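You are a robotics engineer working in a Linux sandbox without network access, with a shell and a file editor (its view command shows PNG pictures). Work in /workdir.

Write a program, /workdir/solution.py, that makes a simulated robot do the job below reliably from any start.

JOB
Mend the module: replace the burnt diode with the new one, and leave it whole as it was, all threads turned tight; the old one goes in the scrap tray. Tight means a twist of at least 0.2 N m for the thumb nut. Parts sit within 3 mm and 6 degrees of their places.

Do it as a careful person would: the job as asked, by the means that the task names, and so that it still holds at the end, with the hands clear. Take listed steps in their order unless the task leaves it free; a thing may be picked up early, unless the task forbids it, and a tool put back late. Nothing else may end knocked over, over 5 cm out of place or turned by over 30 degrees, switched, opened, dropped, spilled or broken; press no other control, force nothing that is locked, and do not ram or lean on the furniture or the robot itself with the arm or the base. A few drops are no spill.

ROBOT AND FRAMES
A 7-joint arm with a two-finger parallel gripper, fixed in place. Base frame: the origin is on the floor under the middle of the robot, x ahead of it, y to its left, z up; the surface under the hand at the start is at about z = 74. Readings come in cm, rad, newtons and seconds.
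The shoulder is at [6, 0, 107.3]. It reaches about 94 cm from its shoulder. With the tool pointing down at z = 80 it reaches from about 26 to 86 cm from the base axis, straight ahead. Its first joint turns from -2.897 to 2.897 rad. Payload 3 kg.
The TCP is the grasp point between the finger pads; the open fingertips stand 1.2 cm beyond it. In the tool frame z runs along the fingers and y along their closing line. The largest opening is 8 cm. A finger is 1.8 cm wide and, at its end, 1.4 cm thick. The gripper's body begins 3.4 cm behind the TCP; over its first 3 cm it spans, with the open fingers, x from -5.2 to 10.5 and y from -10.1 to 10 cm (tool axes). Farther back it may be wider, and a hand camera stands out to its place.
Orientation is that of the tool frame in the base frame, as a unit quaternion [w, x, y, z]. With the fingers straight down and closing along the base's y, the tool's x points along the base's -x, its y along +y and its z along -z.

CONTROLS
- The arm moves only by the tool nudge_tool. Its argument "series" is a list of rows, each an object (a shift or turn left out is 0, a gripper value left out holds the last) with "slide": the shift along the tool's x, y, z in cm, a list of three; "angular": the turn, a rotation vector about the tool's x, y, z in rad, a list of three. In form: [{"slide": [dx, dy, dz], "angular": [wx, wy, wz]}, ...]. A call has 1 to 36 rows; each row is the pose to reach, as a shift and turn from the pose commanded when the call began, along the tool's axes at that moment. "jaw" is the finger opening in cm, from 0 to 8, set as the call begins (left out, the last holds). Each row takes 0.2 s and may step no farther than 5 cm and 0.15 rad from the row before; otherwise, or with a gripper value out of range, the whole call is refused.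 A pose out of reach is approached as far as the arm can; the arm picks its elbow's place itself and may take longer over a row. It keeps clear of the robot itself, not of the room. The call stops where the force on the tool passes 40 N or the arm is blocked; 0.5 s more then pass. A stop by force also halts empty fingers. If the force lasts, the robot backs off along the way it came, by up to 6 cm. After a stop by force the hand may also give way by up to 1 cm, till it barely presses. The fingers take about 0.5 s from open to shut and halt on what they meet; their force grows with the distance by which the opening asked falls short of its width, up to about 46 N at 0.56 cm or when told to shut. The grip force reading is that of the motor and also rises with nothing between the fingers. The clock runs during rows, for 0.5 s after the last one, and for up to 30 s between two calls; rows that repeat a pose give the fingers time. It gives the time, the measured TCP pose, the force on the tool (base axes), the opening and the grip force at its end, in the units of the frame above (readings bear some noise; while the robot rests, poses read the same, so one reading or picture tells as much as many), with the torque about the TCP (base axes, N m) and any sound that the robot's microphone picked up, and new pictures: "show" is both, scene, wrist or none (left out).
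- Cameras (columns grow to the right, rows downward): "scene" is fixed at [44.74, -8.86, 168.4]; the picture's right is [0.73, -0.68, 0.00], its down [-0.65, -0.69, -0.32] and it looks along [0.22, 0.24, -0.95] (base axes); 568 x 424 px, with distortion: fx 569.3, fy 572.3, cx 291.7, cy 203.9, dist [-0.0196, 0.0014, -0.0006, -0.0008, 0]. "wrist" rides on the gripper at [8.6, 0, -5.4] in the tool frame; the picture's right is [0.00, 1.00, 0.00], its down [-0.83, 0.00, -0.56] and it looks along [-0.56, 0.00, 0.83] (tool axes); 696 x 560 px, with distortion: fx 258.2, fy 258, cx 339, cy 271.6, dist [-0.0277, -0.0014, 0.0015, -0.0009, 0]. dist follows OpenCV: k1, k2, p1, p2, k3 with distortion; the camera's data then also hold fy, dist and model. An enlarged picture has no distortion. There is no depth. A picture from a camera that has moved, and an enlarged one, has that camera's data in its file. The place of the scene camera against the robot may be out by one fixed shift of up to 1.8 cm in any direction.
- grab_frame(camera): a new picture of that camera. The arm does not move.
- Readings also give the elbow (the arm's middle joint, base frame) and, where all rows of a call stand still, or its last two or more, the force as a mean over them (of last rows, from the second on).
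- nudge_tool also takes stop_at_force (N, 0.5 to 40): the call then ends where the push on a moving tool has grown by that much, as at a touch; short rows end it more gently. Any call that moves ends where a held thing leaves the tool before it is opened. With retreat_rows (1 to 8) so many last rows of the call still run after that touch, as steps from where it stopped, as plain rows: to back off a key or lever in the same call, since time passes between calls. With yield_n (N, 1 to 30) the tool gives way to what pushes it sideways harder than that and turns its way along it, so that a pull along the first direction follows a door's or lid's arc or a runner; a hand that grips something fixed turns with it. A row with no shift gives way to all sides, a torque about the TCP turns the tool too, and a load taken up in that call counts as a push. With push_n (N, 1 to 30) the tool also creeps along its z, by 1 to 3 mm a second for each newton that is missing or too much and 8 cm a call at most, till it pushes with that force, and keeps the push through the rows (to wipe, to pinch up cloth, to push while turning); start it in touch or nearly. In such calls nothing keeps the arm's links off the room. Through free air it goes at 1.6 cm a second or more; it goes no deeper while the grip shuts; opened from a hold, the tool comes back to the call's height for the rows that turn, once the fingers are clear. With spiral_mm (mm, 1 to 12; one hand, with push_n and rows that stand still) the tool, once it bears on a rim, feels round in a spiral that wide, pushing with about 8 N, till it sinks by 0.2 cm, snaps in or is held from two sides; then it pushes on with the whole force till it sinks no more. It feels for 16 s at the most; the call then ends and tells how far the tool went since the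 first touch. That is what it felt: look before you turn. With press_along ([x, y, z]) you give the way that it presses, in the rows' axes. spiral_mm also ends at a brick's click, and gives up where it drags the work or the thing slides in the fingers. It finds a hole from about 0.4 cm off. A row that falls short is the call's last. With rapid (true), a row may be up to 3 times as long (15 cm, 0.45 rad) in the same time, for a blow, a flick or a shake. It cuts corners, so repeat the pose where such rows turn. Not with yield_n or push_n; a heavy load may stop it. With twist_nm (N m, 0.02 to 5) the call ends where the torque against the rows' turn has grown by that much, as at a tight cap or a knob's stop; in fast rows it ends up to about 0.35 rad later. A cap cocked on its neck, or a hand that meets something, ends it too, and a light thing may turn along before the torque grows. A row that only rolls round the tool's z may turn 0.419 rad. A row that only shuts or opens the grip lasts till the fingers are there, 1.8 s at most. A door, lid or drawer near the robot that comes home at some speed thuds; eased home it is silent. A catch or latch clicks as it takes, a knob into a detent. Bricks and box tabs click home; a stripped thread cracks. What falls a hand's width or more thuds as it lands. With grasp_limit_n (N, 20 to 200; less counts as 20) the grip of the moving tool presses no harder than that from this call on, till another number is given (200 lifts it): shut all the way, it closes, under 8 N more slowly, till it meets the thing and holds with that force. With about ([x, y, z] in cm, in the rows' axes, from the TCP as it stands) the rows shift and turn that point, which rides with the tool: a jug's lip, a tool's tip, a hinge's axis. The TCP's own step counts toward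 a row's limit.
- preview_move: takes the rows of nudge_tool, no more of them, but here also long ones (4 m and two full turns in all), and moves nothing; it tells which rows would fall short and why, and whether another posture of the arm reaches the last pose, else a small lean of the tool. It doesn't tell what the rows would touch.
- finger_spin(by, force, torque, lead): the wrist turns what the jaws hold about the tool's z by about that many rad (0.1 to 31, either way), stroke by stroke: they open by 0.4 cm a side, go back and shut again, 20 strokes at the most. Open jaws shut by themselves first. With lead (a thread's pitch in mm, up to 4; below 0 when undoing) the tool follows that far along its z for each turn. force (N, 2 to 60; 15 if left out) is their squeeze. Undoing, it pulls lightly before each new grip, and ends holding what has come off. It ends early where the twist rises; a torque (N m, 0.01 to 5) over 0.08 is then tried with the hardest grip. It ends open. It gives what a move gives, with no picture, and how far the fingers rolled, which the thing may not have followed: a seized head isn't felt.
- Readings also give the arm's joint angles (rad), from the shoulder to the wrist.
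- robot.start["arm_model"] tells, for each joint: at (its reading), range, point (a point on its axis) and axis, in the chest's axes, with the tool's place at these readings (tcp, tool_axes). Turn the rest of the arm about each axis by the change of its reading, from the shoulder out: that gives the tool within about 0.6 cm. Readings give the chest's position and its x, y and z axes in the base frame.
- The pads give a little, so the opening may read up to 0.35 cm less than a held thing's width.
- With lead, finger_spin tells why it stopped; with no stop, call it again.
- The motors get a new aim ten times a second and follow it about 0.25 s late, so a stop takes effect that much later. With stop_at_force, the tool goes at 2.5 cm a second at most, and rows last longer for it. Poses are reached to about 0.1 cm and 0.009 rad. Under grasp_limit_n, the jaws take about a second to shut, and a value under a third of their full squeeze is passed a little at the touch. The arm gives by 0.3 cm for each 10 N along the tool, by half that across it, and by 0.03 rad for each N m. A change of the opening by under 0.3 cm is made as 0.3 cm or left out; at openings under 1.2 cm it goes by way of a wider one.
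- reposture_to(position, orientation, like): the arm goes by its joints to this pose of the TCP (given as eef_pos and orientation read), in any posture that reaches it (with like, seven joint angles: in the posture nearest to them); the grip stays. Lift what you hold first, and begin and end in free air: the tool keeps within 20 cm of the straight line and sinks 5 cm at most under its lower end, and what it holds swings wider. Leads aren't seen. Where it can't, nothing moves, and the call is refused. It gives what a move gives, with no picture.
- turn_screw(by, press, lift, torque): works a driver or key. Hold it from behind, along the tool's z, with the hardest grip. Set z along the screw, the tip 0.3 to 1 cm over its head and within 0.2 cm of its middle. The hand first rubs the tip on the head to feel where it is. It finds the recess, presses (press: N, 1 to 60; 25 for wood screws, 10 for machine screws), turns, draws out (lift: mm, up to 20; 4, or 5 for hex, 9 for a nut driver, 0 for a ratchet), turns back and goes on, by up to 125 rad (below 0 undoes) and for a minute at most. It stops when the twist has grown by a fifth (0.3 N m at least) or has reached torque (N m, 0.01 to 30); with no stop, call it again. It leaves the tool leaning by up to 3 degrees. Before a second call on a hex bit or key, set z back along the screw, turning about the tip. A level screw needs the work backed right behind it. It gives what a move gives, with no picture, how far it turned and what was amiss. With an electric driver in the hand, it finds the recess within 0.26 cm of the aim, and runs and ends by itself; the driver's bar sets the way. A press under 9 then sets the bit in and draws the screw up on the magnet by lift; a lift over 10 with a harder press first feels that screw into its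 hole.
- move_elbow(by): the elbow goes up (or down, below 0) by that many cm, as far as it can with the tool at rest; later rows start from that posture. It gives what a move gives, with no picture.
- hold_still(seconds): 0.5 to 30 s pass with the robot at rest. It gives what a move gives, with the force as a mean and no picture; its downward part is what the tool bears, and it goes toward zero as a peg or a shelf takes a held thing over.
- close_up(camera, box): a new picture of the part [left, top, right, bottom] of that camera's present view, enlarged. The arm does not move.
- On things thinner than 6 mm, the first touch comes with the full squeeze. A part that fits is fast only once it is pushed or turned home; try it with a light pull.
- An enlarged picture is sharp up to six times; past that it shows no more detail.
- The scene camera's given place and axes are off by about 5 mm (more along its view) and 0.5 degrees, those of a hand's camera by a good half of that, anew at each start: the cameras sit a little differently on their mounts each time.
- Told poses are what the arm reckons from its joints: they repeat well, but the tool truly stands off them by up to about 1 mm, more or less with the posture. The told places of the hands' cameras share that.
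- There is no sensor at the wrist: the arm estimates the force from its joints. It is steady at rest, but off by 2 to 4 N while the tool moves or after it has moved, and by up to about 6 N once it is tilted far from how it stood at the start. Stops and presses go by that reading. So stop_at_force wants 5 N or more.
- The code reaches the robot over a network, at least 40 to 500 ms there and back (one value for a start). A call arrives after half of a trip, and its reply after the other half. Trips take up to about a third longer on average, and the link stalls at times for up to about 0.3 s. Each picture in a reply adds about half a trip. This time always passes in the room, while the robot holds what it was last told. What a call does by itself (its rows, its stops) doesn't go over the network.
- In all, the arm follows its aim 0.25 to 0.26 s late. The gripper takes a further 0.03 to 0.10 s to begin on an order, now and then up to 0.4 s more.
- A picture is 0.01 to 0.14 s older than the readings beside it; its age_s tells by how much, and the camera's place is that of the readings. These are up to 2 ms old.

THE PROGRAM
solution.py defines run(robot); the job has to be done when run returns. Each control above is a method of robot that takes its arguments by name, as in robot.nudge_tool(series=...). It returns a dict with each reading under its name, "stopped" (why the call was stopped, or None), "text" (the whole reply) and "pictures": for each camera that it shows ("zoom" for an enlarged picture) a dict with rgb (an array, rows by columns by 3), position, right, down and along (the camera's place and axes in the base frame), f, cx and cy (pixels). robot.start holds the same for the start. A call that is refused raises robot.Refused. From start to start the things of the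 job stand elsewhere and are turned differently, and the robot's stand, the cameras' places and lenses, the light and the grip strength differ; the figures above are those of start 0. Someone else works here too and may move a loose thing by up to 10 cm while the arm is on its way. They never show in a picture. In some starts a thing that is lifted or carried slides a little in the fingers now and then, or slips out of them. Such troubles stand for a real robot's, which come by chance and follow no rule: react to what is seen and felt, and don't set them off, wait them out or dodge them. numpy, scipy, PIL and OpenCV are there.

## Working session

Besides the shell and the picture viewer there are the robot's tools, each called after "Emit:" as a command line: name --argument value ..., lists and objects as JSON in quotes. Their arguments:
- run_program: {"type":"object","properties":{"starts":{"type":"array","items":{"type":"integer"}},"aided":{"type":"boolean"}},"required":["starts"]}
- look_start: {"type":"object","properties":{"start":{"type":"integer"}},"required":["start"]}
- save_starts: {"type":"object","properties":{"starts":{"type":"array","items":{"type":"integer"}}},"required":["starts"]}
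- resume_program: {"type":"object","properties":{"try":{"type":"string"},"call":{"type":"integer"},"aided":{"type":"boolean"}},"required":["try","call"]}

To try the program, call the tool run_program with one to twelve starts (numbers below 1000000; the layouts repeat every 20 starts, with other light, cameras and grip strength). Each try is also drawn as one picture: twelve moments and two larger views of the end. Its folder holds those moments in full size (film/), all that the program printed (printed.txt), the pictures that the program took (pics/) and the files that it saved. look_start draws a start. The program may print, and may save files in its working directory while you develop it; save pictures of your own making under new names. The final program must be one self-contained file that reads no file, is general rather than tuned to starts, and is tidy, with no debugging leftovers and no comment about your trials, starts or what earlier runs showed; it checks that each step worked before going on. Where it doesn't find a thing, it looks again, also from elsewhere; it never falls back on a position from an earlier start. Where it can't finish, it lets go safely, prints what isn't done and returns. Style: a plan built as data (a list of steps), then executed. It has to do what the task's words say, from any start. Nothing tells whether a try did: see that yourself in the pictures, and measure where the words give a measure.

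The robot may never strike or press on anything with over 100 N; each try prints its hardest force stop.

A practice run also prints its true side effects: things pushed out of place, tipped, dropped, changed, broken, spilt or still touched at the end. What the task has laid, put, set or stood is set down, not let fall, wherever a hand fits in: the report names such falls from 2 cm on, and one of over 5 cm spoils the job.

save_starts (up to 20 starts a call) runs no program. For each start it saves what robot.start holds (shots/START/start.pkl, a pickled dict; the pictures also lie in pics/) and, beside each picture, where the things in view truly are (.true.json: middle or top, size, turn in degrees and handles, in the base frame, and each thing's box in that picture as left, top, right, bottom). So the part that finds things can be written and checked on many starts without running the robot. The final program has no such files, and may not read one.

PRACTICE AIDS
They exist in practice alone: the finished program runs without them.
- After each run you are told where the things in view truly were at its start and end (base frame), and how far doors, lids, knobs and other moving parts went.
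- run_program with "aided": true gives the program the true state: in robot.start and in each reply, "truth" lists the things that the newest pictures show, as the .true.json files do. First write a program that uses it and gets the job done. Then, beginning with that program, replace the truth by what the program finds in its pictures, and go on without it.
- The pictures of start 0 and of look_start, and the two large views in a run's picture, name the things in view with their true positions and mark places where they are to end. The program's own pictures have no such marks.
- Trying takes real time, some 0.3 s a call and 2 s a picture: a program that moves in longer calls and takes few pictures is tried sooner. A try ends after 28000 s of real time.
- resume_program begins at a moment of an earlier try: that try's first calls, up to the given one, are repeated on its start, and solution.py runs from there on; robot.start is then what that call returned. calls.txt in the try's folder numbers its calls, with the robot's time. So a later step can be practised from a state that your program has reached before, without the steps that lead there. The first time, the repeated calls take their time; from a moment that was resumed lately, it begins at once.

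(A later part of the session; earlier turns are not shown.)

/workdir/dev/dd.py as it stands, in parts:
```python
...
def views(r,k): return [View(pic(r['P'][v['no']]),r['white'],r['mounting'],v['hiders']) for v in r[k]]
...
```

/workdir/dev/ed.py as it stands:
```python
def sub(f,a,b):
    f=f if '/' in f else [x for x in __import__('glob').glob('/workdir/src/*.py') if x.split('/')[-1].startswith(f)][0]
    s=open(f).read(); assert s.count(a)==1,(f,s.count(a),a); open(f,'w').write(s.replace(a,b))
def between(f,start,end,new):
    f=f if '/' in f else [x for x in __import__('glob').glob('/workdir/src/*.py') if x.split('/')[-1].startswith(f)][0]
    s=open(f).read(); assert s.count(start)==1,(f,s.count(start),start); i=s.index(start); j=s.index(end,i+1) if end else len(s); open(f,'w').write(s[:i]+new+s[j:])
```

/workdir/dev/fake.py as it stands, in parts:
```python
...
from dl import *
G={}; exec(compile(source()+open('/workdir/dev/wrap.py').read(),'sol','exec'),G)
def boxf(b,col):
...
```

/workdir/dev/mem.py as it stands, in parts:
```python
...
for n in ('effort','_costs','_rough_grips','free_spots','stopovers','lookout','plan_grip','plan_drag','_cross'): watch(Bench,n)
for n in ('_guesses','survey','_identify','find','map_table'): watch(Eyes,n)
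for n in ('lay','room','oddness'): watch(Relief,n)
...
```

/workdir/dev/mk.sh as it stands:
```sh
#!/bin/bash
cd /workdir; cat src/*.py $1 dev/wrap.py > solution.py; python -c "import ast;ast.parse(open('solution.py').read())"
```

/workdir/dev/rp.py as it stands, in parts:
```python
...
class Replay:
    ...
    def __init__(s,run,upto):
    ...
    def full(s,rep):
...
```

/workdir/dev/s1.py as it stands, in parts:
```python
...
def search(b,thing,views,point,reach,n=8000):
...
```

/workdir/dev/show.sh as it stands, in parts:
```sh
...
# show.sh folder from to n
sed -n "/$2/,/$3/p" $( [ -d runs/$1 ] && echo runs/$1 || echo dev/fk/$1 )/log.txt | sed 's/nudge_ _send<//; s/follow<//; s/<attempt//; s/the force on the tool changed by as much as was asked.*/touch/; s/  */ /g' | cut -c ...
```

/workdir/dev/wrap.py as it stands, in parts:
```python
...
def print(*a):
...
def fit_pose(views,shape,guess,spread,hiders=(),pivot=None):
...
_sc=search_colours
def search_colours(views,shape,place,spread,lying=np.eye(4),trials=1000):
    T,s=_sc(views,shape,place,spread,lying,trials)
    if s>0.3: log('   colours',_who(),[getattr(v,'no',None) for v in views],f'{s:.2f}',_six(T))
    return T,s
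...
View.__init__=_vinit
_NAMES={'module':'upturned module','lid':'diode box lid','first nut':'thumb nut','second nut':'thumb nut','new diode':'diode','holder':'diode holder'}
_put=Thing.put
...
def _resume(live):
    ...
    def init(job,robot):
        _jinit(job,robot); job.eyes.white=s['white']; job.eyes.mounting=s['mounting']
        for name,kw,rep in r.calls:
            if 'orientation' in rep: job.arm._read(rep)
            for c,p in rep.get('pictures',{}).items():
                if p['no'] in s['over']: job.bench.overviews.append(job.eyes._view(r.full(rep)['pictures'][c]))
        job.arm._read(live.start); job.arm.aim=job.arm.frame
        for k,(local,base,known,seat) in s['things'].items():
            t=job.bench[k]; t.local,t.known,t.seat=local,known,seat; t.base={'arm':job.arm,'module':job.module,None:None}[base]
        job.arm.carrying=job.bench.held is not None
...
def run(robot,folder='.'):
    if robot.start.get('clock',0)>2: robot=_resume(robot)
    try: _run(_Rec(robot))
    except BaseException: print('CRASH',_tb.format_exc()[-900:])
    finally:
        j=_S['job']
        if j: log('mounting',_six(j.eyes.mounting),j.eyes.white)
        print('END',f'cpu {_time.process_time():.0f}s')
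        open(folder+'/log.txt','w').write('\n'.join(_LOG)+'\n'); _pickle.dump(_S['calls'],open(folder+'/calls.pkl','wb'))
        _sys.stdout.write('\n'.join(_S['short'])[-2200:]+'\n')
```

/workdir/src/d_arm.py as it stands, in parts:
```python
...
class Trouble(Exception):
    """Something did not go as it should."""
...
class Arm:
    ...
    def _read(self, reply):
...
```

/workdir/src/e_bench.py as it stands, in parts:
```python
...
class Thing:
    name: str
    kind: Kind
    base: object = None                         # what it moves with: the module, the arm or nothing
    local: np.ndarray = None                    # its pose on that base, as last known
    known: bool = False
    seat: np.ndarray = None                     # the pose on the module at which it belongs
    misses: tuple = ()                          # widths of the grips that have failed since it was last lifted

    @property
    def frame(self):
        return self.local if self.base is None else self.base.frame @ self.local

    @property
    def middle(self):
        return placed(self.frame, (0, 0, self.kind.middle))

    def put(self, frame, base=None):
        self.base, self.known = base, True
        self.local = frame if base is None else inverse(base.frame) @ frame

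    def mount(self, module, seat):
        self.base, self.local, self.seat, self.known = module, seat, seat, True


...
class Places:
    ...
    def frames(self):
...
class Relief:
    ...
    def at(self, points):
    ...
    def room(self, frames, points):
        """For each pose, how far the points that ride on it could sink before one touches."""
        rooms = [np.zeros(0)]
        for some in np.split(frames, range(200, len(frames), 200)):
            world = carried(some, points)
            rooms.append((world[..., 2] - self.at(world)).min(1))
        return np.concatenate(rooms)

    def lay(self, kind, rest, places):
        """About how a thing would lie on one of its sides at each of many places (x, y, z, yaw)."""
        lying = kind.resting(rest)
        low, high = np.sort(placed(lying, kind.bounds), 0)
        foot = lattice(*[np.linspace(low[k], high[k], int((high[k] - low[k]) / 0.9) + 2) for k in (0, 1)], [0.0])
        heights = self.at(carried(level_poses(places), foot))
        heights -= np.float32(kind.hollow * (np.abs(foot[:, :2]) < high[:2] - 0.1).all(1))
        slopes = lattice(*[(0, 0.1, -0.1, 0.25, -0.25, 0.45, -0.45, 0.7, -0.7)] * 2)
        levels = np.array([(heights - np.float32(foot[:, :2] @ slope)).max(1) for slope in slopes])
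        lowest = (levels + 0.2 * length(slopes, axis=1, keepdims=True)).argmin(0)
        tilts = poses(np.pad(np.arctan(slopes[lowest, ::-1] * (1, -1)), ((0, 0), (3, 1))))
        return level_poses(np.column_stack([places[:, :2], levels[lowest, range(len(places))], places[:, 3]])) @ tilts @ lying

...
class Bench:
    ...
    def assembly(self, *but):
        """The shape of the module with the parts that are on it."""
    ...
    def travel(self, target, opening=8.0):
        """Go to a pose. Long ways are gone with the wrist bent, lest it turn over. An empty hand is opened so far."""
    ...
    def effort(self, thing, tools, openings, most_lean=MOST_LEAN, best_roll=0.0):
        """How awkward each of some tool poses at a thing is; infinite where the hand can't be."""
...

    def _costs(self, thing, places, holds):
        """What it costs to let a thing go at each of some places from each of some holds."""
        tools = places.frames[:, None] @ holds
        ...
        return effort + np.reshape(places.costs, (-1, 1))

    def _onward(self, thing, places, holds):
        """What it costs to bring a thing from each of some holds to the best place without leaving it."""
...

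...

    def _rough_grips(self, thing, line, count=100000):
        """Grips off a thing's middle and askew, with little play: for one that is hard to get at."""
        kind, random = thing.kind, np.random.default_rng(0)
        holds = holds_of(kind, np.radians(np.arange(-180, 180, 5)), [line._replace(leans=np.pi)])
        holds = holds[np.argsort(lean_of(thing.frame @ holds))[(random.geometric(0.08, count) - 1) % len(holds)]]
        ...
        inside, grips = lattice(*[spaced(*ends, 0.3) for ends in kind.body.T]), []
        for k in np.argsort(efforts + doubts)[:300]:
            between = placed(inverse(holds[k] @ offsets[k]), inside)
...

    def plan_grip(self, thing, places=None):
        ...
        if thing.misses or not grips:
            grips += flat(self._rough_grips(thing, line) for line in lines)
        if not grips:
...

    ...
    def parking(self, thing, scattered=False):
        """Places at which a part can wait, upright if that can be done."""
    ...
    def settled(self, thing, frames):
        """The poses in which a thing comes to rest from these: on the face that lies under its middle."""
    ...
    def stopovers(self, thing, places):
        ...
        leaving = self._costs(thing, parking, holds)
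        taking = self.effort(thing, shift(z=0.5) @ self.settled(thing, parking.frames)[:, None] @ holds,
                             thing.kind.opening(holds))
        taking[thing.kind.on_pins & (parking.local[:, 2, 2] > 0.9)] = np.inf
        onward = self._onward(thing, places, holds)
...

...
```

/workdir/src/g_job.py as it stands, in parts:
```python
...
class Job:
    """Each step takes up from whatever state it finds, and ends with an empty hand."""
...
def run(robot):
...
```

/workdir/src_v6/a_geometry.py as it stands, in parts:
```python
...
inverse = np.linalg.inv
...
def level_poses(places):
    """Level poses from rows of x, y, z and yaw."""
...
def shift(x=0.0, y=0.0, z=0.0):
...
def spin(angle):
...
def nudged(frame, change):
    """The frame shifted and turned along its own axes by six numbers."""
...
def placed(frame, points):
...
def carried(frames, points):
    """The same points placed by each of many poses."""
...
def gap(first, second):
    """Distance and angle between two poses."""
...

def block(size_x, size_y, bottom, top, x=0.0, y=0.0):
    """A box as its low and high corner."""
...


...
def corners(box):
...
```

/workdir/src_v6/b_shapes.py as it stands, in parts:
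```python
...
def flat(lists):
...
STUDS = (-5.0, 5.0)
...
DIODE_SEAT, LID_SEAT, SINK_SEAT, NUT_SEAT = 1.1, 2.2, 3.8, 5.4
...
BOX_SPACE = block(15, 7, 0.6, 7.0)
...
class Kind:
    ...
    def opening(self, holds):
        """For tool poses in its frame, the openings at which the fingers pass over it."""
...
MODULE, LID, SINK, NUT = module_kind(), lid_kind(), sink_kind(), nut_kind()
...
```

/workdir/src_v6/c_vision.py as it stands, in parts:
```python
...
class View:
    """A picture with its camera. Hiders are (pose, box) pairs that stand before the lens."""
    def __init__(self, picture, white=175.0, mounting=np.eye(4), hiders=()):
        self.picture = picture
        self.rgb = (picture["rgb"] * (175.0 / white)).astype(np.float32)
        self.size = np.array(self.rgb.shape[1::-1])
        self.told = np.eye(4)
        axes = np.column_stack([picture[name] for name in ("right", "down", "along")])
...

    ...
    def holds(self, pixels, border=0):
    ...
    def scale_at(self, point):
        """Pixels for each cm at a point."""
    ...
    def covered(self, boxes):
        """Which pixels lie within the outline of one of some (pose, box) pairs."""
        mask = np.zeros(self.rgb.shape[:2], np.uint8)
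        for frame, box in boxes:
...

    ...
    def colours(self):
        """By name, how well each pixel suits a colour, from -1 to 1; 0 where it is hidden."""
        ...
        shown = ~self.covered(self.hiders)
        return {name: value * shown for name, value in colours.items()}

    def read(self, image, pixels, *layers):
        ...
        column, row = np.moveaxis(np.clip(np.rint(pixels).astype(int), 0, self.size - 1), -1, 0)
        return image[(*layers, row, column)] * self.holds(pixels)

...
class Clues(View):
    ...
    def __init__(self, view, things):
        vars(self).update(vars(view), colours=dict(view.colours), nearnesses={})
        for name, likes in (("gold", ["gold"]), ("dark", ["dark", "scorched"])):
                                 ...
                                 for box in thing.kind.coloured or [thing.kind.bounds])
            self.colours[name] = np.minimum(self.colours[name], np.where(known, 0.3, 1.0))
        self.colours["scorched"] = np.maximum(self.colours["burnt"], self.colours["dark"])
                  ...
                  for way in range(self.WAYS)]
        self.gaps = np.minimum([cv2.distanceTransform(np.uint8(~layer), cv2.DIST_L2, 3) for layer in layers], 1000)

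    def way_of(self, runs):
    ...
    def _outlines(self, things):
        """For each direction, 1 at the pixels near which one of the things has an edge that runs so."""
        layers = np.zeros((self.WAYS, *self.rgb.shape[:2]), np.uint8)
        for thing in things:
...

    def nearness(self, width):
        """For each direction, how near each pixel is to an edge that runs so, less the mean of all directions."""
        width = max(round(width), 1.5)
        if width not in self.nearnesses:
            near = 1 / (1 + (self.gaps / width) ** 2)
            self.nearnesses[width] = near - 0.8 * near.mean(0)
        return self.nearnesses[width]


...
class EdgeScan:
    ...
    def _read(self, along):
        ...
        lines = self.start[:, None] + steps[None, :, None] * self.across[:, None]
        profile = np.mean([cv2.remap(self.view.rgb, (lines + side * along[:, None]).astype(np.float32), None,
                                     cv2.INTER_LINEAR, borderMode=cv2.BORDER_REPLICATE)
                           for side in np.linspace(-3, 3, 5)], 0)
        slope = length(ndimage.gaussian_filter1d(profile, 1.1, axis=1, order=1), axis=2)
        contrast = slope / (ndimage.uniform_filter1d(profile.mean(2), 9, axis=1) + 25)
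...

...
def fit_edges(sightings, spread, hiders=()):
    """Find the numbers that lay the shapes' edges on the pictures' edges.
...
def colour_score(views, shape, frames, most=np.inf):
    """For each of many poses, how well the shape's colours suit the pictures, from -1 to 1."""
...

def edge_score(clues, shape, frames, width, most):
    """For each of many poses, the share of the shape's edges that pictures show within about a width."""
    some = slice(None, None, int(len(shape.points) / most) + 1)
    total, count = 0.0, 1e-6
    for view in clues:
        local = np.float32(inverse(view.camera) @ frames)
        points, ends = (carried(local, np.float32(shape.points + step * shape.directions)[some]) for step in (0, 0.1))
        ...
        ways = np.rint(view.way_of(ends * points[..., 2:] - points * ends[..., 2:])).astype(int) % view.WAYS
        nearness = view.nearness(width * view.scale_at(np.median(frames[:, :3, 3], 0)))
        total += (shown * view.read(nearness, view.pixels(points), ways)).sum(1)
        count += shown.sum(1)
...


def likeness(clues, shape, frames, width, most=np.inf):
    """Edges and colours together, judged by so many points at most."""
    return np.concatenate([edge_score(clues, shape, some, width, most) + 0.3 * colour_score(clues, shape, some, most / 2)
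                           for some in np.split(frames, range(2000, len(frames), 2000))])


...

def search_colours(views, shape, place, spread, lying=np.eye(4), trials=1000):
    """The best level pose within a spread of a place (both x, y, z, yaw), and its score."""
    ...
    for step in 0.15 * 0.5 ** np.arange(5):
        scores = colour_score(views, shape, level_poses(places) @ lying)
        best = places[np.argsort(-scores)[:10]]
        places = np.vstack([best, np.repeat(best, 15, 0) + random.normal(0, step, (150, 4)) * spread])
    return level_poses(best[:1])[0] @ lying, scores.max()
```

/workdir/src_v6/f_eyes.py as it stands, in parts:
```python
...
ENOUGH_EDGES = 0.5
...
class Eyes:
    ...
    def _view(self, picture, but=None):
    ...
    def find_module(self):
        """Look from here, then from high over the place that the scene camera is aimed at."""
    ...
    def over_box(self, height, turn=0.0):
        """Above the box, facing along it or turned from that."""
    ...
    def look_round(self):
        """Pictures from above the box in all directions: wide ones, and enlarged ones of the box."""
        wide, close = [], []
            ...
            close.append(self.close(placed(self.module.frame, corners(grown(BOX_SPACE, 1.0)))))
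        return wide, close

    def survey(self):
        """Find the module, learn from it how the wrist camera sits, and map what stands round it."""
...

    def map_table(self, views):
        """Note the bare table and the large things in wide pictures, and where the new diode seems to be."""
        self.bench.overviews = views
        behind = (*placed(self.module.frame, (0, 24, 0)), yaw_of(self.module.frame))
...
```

```bash
cd /workdir/dev; export OMP_NUM_THREADS=1 OPENBLAS_NUM_THREADS=1; PYTHONPATH=$PYTHONPATH:. python - <<'E'
from ed import *
sub('a_','''def block(size_x''','''def in_parts(function, items, size):
    """A function of many items, worked out for so many at a time to spare memory."""
    return np.concatenate([function(part) for part in np.split(items, range(size, len(items), size))])


def block(size_x''')
sub('c_','return {name: value * shown for name, value in colours.items()}','return {name: np.float16(value * shown) for name, value in colours.items()}')
sub('c_','return image[(*layers, row, column)] * self.holds(pixels)','return np.float32(image[(*layers, row, column)]) * self.holds(pixels)')
sub('c_','self.colours[name] = np.minimum(self.colours[name], np.where(known, 0.3, 1.0))','self.colours[name] = np.minimum(self.colours[name], np.float16(np.where(known, 0.3, 1.0)))')
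sub('c_','colours=dict(view.colours), nearnesses={})','colours=dict(view.colours), width=None, near=None)')
sub('c_','''        if width not in self.nearnesses:
            near = 1 / (1 + (self.gaps / width) ** 2)
            self.nearnesses[width] = near - 0.8 * near.mean(0)
        return self.nearnesses[width]
''','''        if width != self.width:
            self.width, self.near = width, np.float32(1 / (1 + (np.arange(256) / (2 * width)) ** 2))[self.gaps]
            self.near -= 0.8 * self.near.mean(0)
        return self.near
''')
sub('c_','''        self.gaps = np.minimum([cv2.distanceTransform(np.uint8(~layer), cv2.DIST_L2, 3) for layer in layers], 1000)
''','''        distances = (cv2.distanceTransform(np.uint8(~layer), cv2.DIST_L2, 3) for layer in layers)
        self.gaps = np.array([np.uint8(2 * np.minimum(distance, 127) + 0.5) for distance in distances])  # half pixels
''')
sub('c_','''    return np.concatenate([edge_score(clues, shape, some, width, most) + 0.3 * colour_score(clues, shape, some, most / 2)
                           for some in np.split(frames, range(2000, len(frames), 2000))])
''','''    middle = np.median(frames[:, :3, 3], 0)
    nearnesses = [view.nearness(width * view.scale_at(middle)) for view in clues]
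    return in_parts(lambda some: edge_score(clues, nearnesses, shape, some, most)
                    + 0.3 * colour_score(clues, shape, some, most / 2), frames, 600)
''')
sub('c_','''def edge_score(clues, shape, frames, width, most):
    """For each of many poses, the share of the shape's edges that pictures show within about a width."""''','''def edge_score(clues, nearnesses, shape, frames, most):
    """For each of many poses, the share of the shape's edges that pictures show."""''')
sub('c_','''    for view in clues:
        local = np.float32''','''    for view, nearness in zip(clues, nearnesses):
        local = np.float32''')
sub('c_','''        nearness = view.nearness(width * view.scale_at(np.median(frames[:, :3, 3], 0)))
''','')
sub('c_','"""Edges and colours together, judged by so many points at most."""','"""Edges, to within about a width, and colours together, judged by so many points at most."""')
sub('c_','''        width = max(round(width), 1.5)
        if width != self.width:
            self.width, self.near = width, np.float32(1 / (1 + (np.arange(256) / (2 * width)) ** 2))[self.gaps]
            self.near -= 0.8 * self.near.mean(0)
        return self.near
''','''        falling = np.float32(1 / (1 + (np.arange(256) / (2 * max(width, 1.5))) ** 2))
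        near = cv2.LUT(self.gaps.reshape(self.WAYS, -1), falling).reshape(self.gaps.shape)
        near -= 0.8 * near.mean(0)
        return near
''')
sub('c_','colours=dict(view.colours), width=None, near=None)','colours=dict(view.colours))')
sub('c_','scores = colour_score(views, shape, level_poses(places) @ lying)','scores = in_parts(lambda some: colour_score(views, shape, some), level_poses(places), 500)')
sub('c_','def search_colours(views, shape, place, spread, lying=np.eye(4), trials=1000):','def search_colours(views, shape, place, spread, trials=1000):')
sub('c_','return level_poses(best[:1])[0] @ lying, scores.max()','return level_poses(best[:1])[0], scores.max()')
W='/workdir/dev/wrap.py'
sub(W,'def search_colours(views,shape,place,spread,lying=np.eye(4),trials=1000):','def search_colours(views,shape,place,spread,trials=1000):')
sub(W,'_sc(views,shape,place,spread,lying,trials)','_sc(views,shape,place,spread,trials)')
sub(W,"f'cpu {_time.process_time():.0f}s'","f'cpu {_time.process_time():.0f}s mem {__import__(\"resource\").getrusage(0).ru_maxrss/1024:.0f}'")
between('e_','''        rooms = [np.zeros(0)]''','''    def lay(''','''        def lowest(some):
            world = carried(some, points)
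            return (world[..., 2] - self.at(world)).min(1)

        return in_parts(lowest, frames, 100)

''')
between('e_','''    def _costs(self''','''    def _onward(''','''    def _efforts(self, thing, frames, holds, *limits):
        """The effort for each of some poses of a thing and each of some holds on it."""
        return in_parts(lambda some: self.effort(thing, some[:, None] @ holds, thing.kind.opening(holds), *limits),
                        frames, 40000 // len(holds))

    def _costs(self, thing, places, holds):
        """What it costs to let a thing go at each of some places from each of some holds."""
        efforts = self._efforts(thing, places.frames, holds, places.most_lean, places.best_roll)
        return efforts + np.reshape(places.costs, (-1, 1))

''')
sub('e_','''        taking = self.effort(thing, shift(z=0.5) @ self.settled(thing, parking.frames)[:, None] @ holds,
                             thing.kind.opening(holds))
''','''        taking = self._efforts(thing, shift(z=0.5) @ self.settled(thing, parking.frames), holds)
''')
sub('e_','def _rough_grips(self, thing, line, count=100000):','def _rough_grips(self, thing, line, seed, count=20000):')
sub('e_','kind, random = thing.kind, np.random.default_rng(0)\n        holds = holds_of','kind, random = thing.kind, np.random.default_rng(seed)\n        holds = holds_of')
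sub('e_','np.argsort(efforts + doubts)[:300]:','np.argsort(efforts + doubts)[:60]:')
sub('e_','flat(self._rough_grips(thing, line) for line in lines)','flat(self._rough_grips(thing, line, seed) for line in lines for seed in range(5))')
between('f_','''    def survey(self):''','''        self.bench.overviews = views''','''    def _calibrate(self, close):
        """Learn from close pictures of the closed box just where it is and how the wrist camera sits."""
        lid = self.bench["lid"]
        seats = np.array([shift(z=LID_SEAT) @ spin(turn) for turn in (0, np.pi)])
        lid.mount(self.module, seats[colour_score(close, LID.shape, self.module.frame @ seats).argmax()])
        for name, stud in zip(("first nut", "second nut"), STUDS):
            self.bench[name].mount(self.module, shift(stud, 0, NUT_SEAT))
        self.bench.travel(self.over_box(12))
        close = [*close, self.close(placed(self.module.frame, corners(BOX_SPACE)))]
        shape, guess = self.bench.assembly(), self.module.frame
        numbers, share = fit_edges(
            [(view, shape, lambda n, told=view.told: inverse(nudged(told, n[:6])) @ nudged(guess, n[6:]))
             for view in close], (0.45, 0.45, 0.45, 0.009, 0.009, 0.009, 0.6, 0.6, 0, 0, 0, 0.025))
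        if share < ENOUGH_EDGES:
            raise Trouble("the box does not look as a closed box should")
        self.mounting = nudged(np.eye(4), numbers)
        self.module.put(nudged(guess, numbers[6:]))

    def survey(self):
        """Find the module and map what stands round it."""
        self.find_module()
        self.map_table([View(view.picture, self.white["wrist"], self.mounting, view.hiders)
                        for view in self.look_round()])

    def map_table(self, views):
        """Note the bare table and the large things in wide pictures, and where the new diode seems to be."""
''')
sub('f_','''        """Pictures from above the box in all directions: wide ones, and enlarged ones of the box."""''','''        """Look from above the box in all directions, and calibrate by it. Gives the wide pictures."""''')
sub('f_','''        return wide, close
''','''        self._calibrate(close)
        return wide
''')
sub('c_','''        self.rgb = (picture["rgb"] * (175.0 / white)).astype(np.float32)
        self.size = np.array(self.rgb.shape[1::-1])
''','''        self.gain = np.float32(175.0 / white)
        self.size = np.array(picture["rgb"].shape[1::-1])
''')
sub('c_','''    @property
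    def eye(self):''','''    @property
    def rgb(self):
        return self.picture["rgb"] * self.gain

    @property
    def eye(self):''')
sub('c_','np.zeros(self.rgb.shape[:2], np.uint8)','np.zeros(self.size[::-1], np.uint8)')
sub('c_','np.zeros((self.WAYS, *self.rgb.shape[:2]), np.uint8)','np.zeros((self.WAYS, *self.size[::-1]), np.uint8)')
sub('c_','''        profile = np.mean([cv2.remap(self.view.rgb, (lines + side * along[:, None]).astype(np.float32), None,
                                     cv2.INTER_LINEAR, borderMode=cv2.BORDER_REPLICATE)
                           for side in np.linspace(-3, 3, 5)], 0)
''','''        image = np.float32(self.view.picture["rgb"])
        profile = self.view.gain * np.mean([cv2.remap(image, np.float32(lines + side * along[:, None]), None,
                                                      cv2.INTER_LINEAR, borderMode=cv2.BORDER_REPLICATE)
                                            for side in np.linspace(-3, 3, 5)], 0)
''')
E
grep -n "lying" ../src/f_eyes.py; sed -i "s/'survey',/'survey','_calibrate',/" mem.py; python mem.py 047_start144 500 2>&1 | tail -3; cat s4.py
```

```text
out of step (170, 'close_up', 'nudge_tool')
{'find': 91, 'survey': 81, '_guesses': 77, '_calibrate': 71, '_identify': 71, 'map_table': 66, 'search_colours': 66, 'free_spots': 66, 'colour_score': 65, 'fit_edges': 45, 'blobs': 41, 'breed': 37, 'oddness': 20, 'plan_grip': 16, '_costs': 16, 'effort': 15, 'lookout': 11, '_cross': 9, 'edge_score': 8, 'room': 7, 'lay': 6, 'best_apart': 1, 'plan_drag': 0}
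held 0.364297 rss 228.12890625 max 271.44140625
from dd import *
from s1 import err
def one(r):
    b,t=bench_of(r); e=Eyes.__new__(Eyes); e.bench=b; e.module=b.module; t0=time.process_time(); p=t.middle*(1,1,0)+75*UP
    G=e._guesses(t,views(r,'mid'),p,10); s=r['id'][:12].ljust(13)+' '.join('%.2f:%.1f'%(sc,err(r,t.kind,T)[0]) for T,sc in G)
    near=[T for T,sc in G if err(r,t.kind,T)[0]<1.5]
    t1=time.process_time()
    if near:
        got=[]; import builtins
        ok=e._identify(t,views(r,'close'),near[0]); s+=f" -> {ok} "+'d%.2f t%.1f'%err(r,t.kind,t.frame)+(' MOUNT' if t.base else '')
        for V in views(r,'close'): im=overlay(V,[(t.kind.shape,t.frame)],e.hiders(t))
        if ok:
            s+=' sh %.2f lk %.2f'%(fit_pose(views(r,'close'),t.kind.shape,t.frame,(.01,0,0,0,0,0),e.hiders(t))[1],likeness([Clues(v,b.standing(t)) for v in views(r,'close')],t.kind.shape,t.frame[None],0.1)[0])
            try: g=b.plan_grip(t); s+=f' grip w{g.width} o{g.opening:.1f} lean {lean_of(g.tool):.2f} y{g.tool[2,1]:.2f} c{(g.effort+g.doubt):.1f}'
            except Trouble: s+=' NOGRIP'
            r['found']=t.frame
    return s+f' {t1-t0:.0f}+{time.process_time()-t1:.0f}s',r.get('found')
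if __name__=='__main__':
    import multiprocessing as mp
    cv2.setNumThreads(0)
    D=drops('020*')+[r for r in drops('019*') if r['name']!='lid' or r['id'][4]=='0'][:int(sys.argv[1])]
    with mp.Pool(2) as p: R=p.map(one,D)
    for s,_ in R: print(s)
    pickle.dump([f for _,f in R],open('found.pkl','wb'))
```

```bash
cd /workdir/dev; export OMP_NUM_THREADS=1 OPENBLAS_NUM_THREADS=1; sed -i 's/except Trouble: s+=/except AttributeError: s+=/' s4.py; time timeout 570 python s4.py 30 > s4_new.txt 2>&1; python - <<'E'
import re
def rd(f): return {l[:13].strip():l for l in open(f) if '->' in l or ':' in l}
A,B=rd('s4_after.txt'),rd('s4_new.txt')
def ok(l):
    m=re.search(r'-> (\w+) d([\d.]+) t([\d.]+)',l); return bool(m and m[1]=='True' and float(m[2])<0.35)
print(len(A),sum(map(ok,A.values())),len(B),sum(map(ok,B.values())))
for k in B:
    if k in A and ok(A[k])!=ok(B[k]): print(A[k][:150].rstrip()); print(B[k][:150].rstrip())
E
```

```text
46 45 46 46
020_13 heat  0.61:0.4 0.58:0.6 0.54:0.2 0.53:1.2 -> True d0.40 t0.0 sh 0.59 lk 0.54 grip w1.2 o2.5 lean 0.00 y0.00 c2.3 5+3s
020_13 heat  0.60:0.4 0.58:0.6 0.53:0.2 0.53:0.8 -> True d0.10 t0.0 sh 0.67 lk 0.56 grip w1.2 o2.5 lean 0.00 y-0.00 c2.8 4+3s
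real	2m12.822s
user	4m8.375s
sys	0m0.829s
```

```bash
cd /workdir; grep -B22 -A22 "does not go home" runs/047_start145/log.txt | sed 's/nudge_ _send<//; s/follow<//; s/the force on the tool changed by as much as was asked.*/touch/;s/  */ /g' | cut -c1-230 | grep -v "^.*_cross" | head -40; echo; head -24 runs/047_start154/log.txt | sed 's/nudge_ _send<//; s/follow<//;s/  */ /g' | cut -c1-170
```

```text
[ 468.8 #203] fit fit_simplest<_fit_loose<check pic [52] share 0.98 change [ 0.06 0.06 0. -0.43 -0. -1.71] 0.0s
[ 468.8 #203] put new diode check<look_closely<pick [ 30.31 81.21 74. 0. -0. 115.19] err [0.01 0.11 0.05] yaw -1.8 tilt 0
[ 470.4 #204] _dfollow 2 {'jaw': np.float64(3.8200000000000003)} [28.57 80.21 80.5 ] F [-1.8, 0.4, -0.8] w 3.8 0.1 q7 -0.396
[ 471.4 #205] _dfollow 2 {} [28.56 80.23 80.52] F [-1.6, 0.6, -1.0] w 3.8 0.1 q7 -0.396
[ 474.6 #206] _dfollow 13 {'stop_at_force': 6.0} [29.56 80.71 76.67] F [-0.4, 1.6, 0.4] w 3.8 0.0 q7 -0.443
[ 475.8 #207] set_jaw<seize 2 {'jaw': 0} [29.6 80.72 76.7 ] F [-1.2, 0.2, 1.2] w 1.12 38.1 q7 -0.445
[ 475.8 #207] put new diode seize<pick<bring hand [ 30.29 81.21 74. -10.82 -17.27 114.21] err [-0.07 0.23 -0.01] yaw -0.8 tilt 17
[ 477.6 #208] _dfollow 6 {} [29.62 80.7 78.72] F [-1.8, 0.8, -1.4] w 1.12 38.1 q7 -0.44
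[ 483.9 #209] _dfollow 28 {} [37.73 58.02 85.6 ] F [-0.1, 0.2, -1.4] w 1.12 37.2 q7 1.876
[ 483.9 #210] fit fit_simplest<check_in_hand<hover pic [53] share 0.60 change [ 0.06 0.01 -0.03 0. -1.13 0.13] 0.0s
[ 483.9 #210] fit fit_simplest<check_in_hand<hover pic [53] share 0.97 change [ 0.11 0.08 -0.06 0. -0.87 0.44] 0.0s
[ 483.9 #210] fit fit_simplest<check_in_hand<hover pic [53] share 0.97 change [ 0.11 0.08 -0.06 0. -0.93 0.34] 0.0s
[ 483.9 #210] put new diode check_in_hand<hover<bring hand [ 37.82 58.05 82.81 -0.34 -0.95 -34.66] err [ 0.1 0.06 -0.04] yaw -0.7 tilt 1
[ 483.9 #211] fit confirm_module<seat<fit pic [54] share 0.90 change [-0.04 0.02 0. 0. 0. -0.05] 0.0s
[ 485.3 #212] _dfollow 2 {} [37.75 57.94 85.64] F [-0.9, 1.4, -1.5] w 1.12 37.9 q7 1.857
[ 489.5 #213] _dfollow 25 {'stop_at_force': 6.0} [37.78 57.9 78.67] F [0.2, -0.3, 0.0] w 1.12 38.1 q7 1.881 stopped in row 18: touch
[ 491.0 #214] _dfollow 10 {'stop_at_force': 6.0} [37.81 57.89 78.58] F [0.9, -0.5, 0.3] w 1.12 37.9 q7 1.881 stopped in row 4: touch
[ 508.0 #215] nudge_ press_down<seat<fit 10 {'press_along': [0.15905288662979367, -0.004437968934217482, 0.9872600891793757], 'push_n': 24, 'spiral_mm': 3} [37.83 57.91 78.25] F [2.2, 0.4, 8.2] w 1.12 38.0 q7 1.894
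[ 508.0 #216] fit fit_simplest<check_in_hand<seat pic [55] share 0.42 change [ 0.02 -0. -0.01 0. -1.03 0. ] 0.0s
[ 508.0 #216] fit fit_simplest<check_in_hand<seat pic [55] share 0.50 change [ 0.04 0.01 0. 0. -3.3 0.47] 0.0s
[ 508.0 #216] fit fit_simplest<check_in_hand<seat pic [55] share 0.68 change [-0.05 -0.11 -0.57 -0. 1.72 -4.27] 0.0s
[ 508.0 #216] put new diode check_in_hand<seat<fit hand [ 37.72 57.93 76.04 0.18 1.95 -31.33] err [-0.04 0.02 0.49] yaw 3.7 tilt 0
[ 508.0 #216] >>>> trouble: the new diode does not go home
[ 510.1 #217] _dfollow 6 {} [37.64 57.75 79.81] F [-0.1, 1.6, -1.7] w 1.12 38.5 q7 1.876 MISS [-0.19 -0.16 -0.44]
[ 510.1 #218] fit fit_simplest<check_in_hand<recover pic [56] share 0.36 change [ 0.02 0.01 0.04 -0. 0.98 0.02] 0.0s
[ 510.1 #218] fit fit_simplest<check_in_hand<recover pic [56] share 0.62 change [ 0.36 0.1 0.25 -0. -4.32 1.01] 0.0s
[ 510.1 #218] fit fit_simplest<check_in_hand<recover pic [56] share 0.46 change [-0.65 0.16 -0.4 -0. 7.85 1.51] 0.0s
[ 510.1 #218] put new diode check_in_hand<recover<attempt hand [ 37.45 57.95 77.3 -1.06 -2.22 -31.3 ] err [-0.19 0.19 0.25] yaw 2.7 tilt 0
[ 516.4 #219] _dfollow 27 {} [37.66 57.85 85.08] F [0.6, 0.8, -0.4] w 1.12 38.1 q7 -0.888 MISS [-0.16 -0.13 -0.44]
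[ 517.8 #220] _dfollow 4 {} [37.63 57.86 85.5 ] F [-0.1, 1.1, -1.5] w 1.12 38.0 q7 -1.14 MISS [-0.19 -0.13 -0.5 ]
[ 517.8 #221] fit inspect<recover<attempt pic [57] share 0.86 change [-0.11 -0.04 0. 0. 0. -0.09] 0.1s
[ 517.8 #221] put module inspect<recover<attempt [ 37.71 57.95 74. 0. 0. -34.3 ] err [0.01 0.05 0.05] yaw -0.3 tilt 0
[ 523.0 #222] _dfollow 22 {} [37.95 57.65 85.31] F [-0.4, 2.2, 0.3] w 1.12 37.8 q7 1.471
[ 524.7 #223] _dfollow 5 {} [37.88 57.62 85.27] F [-0.2, 0.8, -1.2] w 1.12 38.2 q7 1.864
[ 524.7 #224] fit fit_simplest<check_in_hand<hover pic [58] share 0.58 change [ 0.02 0.01 0. -0. 0.42 0.17] 0.0s
[ 524.7 #224] fit fit_simplest<check_in_hand<hover pic [58] share 0.97 change [-0.21 0.08 0.24 -0. 3.99 1.3 ] 0.0s
[ 524.7 #224] fit fit_simplest<check_in_hand<hover pic [58] share 1.00 change [-0.31 0.05 0.33 -0. 2.27 3.04] 0.0s
[ 524.7 #224] put new diode check_in_hand<hover<bring hand [ 37.75 57.91 82.57 1.33 3.71 -34.89] err [0.02 0.16 0.01] yaw 1.1 tilt 3
[ 526.2 #225] _dfollow 3 {} [37.67 57.74 85.49] F [-1.8, 1.1, 0.2] w 1.12 38.1 q7 1.904
[ 526.2 #226] fit fit_simplest<check_in_hand<hover pic [59] share 0.96 change [ 0.01 -0.02 0.01 0. 0.13 -0.01] 0.0s

[ 0.0 #0] >>>> survey the table
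[ 0.0 #0] >>>> END plan {'screw the second thumb': 4, 'screw the first thumb ': 7, 'put the burnt diode in': 5}
[ 0.0 #2] colours _module_in<find_module<survey [2] 0.83 [ 30.46 64.87 74. 0. 0. -43.87]
[ 0.0 #2] colours _module_in<find_module<survey [2] 0.35 [ 52.54 86.98 74. 0. 0. -49. ]
[ 0.0 #2] colours _module_in<find_module<survey [2] 0.84 [ 30.58 64.65 74. 0. 0. -44.31]
[ 0.0 #2] colours _module_in<find_module<survey [2] 0.85 [ 30.53 64.8 74. 0. 0. -43.87]
[ 0.0 #2] colours _module_in<find_module<survey [3] 0.73 [ 29.29 65.29 74. 0. 0. -44.35]
[ 0.0 #2] colours _module_in<find_module<survey [3] 0.82 [ 31.36 65.31 74. 0. 0. -44.46]
[ 0.0 #2] colours _module_in<find_module<survey [3] 0.82 [ 31.43 65.14 74. 0. 0. -44.31]
[ 0.0 #2] colours _module_in<find_module<survey [3] 0.31 [ 50.95 87.63 74. 0. 0. -48.26]
[ 0.0 #2] colours _module_in<find_module<survey [3] 0.82 [ 31.38 65.33 74. 0. 0. -44.53]
[ 0.0 #2] colours _module_in<find_module<survey [3] 0.81 [ 31.37 65.13 74. 0. 0. -43.72]
[ 0.0 #2] put module _set_module<find_module<survey [ 30.53 64.8 74. 0. 0. -43.87] err [-0.37 -0.9 0.05] yaw 0.1 tilt 0
[ 3.9 #3] _dfollow 12 {'jaw': 8.0} [30.44 64.85 95.96] F [1.0, -1.5, 1.5] w 7.99 0.1 q7 0.557
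[ 3.9 #4] colours find_module<survey<survey [4] 0.72 [ 30.26 64.81 74. 0. 0. -44.4 ]
[ 3.9 #4] put module _set_module<find_module<survey [ 30.26 64.81 74. 0. 0. -44.4 ] err [-0.64 -0.89 0.05] yaw -0.4 tilt 0
[ 7.0 #5] _dfollow 11 {'jaw': 8.0} [30.25 64.8 93.99] F [1.2, 0.0, 0.9] w 7.99 0.0 q7 1.6
[ 10.6 #8] _dfollow 14 {'jaw': 8.0} [30.25 64.84 93.95] F [1.8, -0.3, 1.1] w 7.99 0.0 q7 0.169
[ 14.2 #11] _dfollow 14 {'jaw': 8.0} [30.28 64.85 93.99] F [0.6, -0.5, 0.9] w 7.99 0.1 q7 -1.255
[ 17.7 #14] _dfollow 14 {'jaw': 8.0} [30.25 64.84 94.02] F [1.0, -2.2, 0.7] w 7.99 0.1 q7 -2.684
[ 22.1 #17] _dfollow 17 {'jaw': 8.0} [30.24 64.74 86.02] F [1.1, 0.4, 1.3] w 7.99 0.0 q7 -0.866
[ 22.1 #18] >>>> trouble: the box does not look as a closed box should
[ 23.7 #19] set_jaw<let_go 2 {'jaw': 8} [30.24 64.74 86.02] F [1.2, 0.6, 1.3] w 7.99 0.1 q7 -0.866
[ 25.8 #20] _dfollow 8 {} [30.27 64.76 89.97] F [1.7, -0.7, -0.1] w 7.99 0.1 q7 -0.885
```

```bash
cd /workdir/dev; export OMP_NUM_THREADS=1 OPENBLAS_NUM_THREADS=1; cat > z8.py <<'E'
from rp import *
G=Job.__init__.__globals__
def one(run):
    r=Replay(run,10**6); calls=r.calls
    zs=[]; 
    for i,(nm,kw,rep) in enumerate(calls):
        if nm=='close_up': zs.append(i)
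        if len(zs)==5: break
    job=Job(r); e=job.eyes; views=[]
    for i,(nm,kw,rep) in enumerate(calls[:zs[-1]+1]):
        if 'orientation' in rep: job.arm._read(rep)
        if i in zs: views.append(e._view(r.full(rep)['pictures']['zoom']))
    t=[t for t in calls[zs[-1]][2]['truth'] if t['name']=='upturned module'][0]
    T=shift(*t['centre'][:2],74)@spin(np.radians(t['yaw'])); out=[]
    rng=np.random.default_rng(int(run[-3:]))
    for off in (0.6,1.0,1.4):
        a=rng.uniform(0,6.3); g=shift(off*np.cos(a),off*np.sin(a))@T@spin(rng.normal(0,0.012))
        job.module.put(g); e.bench.travel=lambda *a:None; e.close=lambda *a:views[-1]
        try: e._calibrate(views[:4]); out.append('%.2f'%gap(job.module.frame,T)[0])
        except Trouble: out.append('FAIL')
    return out
if __name__=='__main__':
    import multiprocessing as mp
    runs=[os.path.basename(os.path.dirname(f)) for f in sorted(glob.glob('/workdir/runs/04[27]_*/calls.pkl')+glob.glob('/workdir/runs/039_*/calls.pkl'))]
    with mp.Pool(2) as p: R=p.map(one,runs)
    for k in range(3): print(' '.join(r[k] for r in R))
E
time python z8.py; PYTHONPATH=$PYTHONPATH:. python - <<'E'
from ed import *
sub('f_','''        shape, guess = self.bench.assembly(), self.module.frame
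''','''        shape = self.bench.assembly()
        guess, _ = fit_pose(close, shape, self.module.frame, (1.3, 1.3, 0, 0, 0, 0.02))
''')
E
time python z8.py
```

```text
0.05 0.13 0.12 0.10 0.07 0.18 0.08 0.05 0.12 0.08 0.13 0.09 0.08 0.04 0.12 0.02 0.14 0.05 0.05 0.11 0.04 0.13 0.05 0.11 0.06 0.06 0.16 0.05 0.01
0.05 0.13 0.12 0.10 FAIL 0.18 0.08 FAIL 0.12 0.08 0.13 0.09 0.08 0.03 0.12 0.02 0.15 0.05 0.05 0.11 0.04 0.13 0.05 0.11 0.06 0.06 0.16 0.05 0.02
FAIL FAIL FAIL FAIL FAIL FAIL 0.08 FAIL FAIL FAIL FAIL FAIL 0.08 FAIL 0.12 FAIL FAIL FAIL FAIL FAIL FAIL FAIL FAIL FAIL FAIL FAIL FAIL FAIL FAIL
0.05 0.13 0.12 0.10 0.07 0.18 0.08 0.05 0.12 0.08 0.14 0.09 0.08 0.04 0.12 0.02 0.15 0.05 0.05 0.11 0.04 0.13 0.05 0.11 0.06 0.06 0.16 0.05 0.01
0.05 0.13 0.12 0.10 0.07 0.18 0.08 0.05 0.12 0.08 0.13 0.09 0.08 0.04 0.12 0.02 0.15 0.05 0.05 0.11 0.04 0.13 0.05 0.11 0.06 0.06 0.16 0.05 0.01
0.05 0.13 0.12 0.10 0.07 0.18 0.08 0.04 0.12 0.08 0.13 0.09 0.08 0.03 0.12 0.02 0.14 0.05 0.05 0.11 0.04 0.13 0.05 0.10 0.06 0.06 0.16 0.05 0.01
real	0m24.842s
user	0m43.249s
sys	0m0.979s

real	0m45.809s
user	1m21.584s
sys	0m1.384s
```

```bash
cd /workdir; dev/mk.sh
```

```text
(no output)
```

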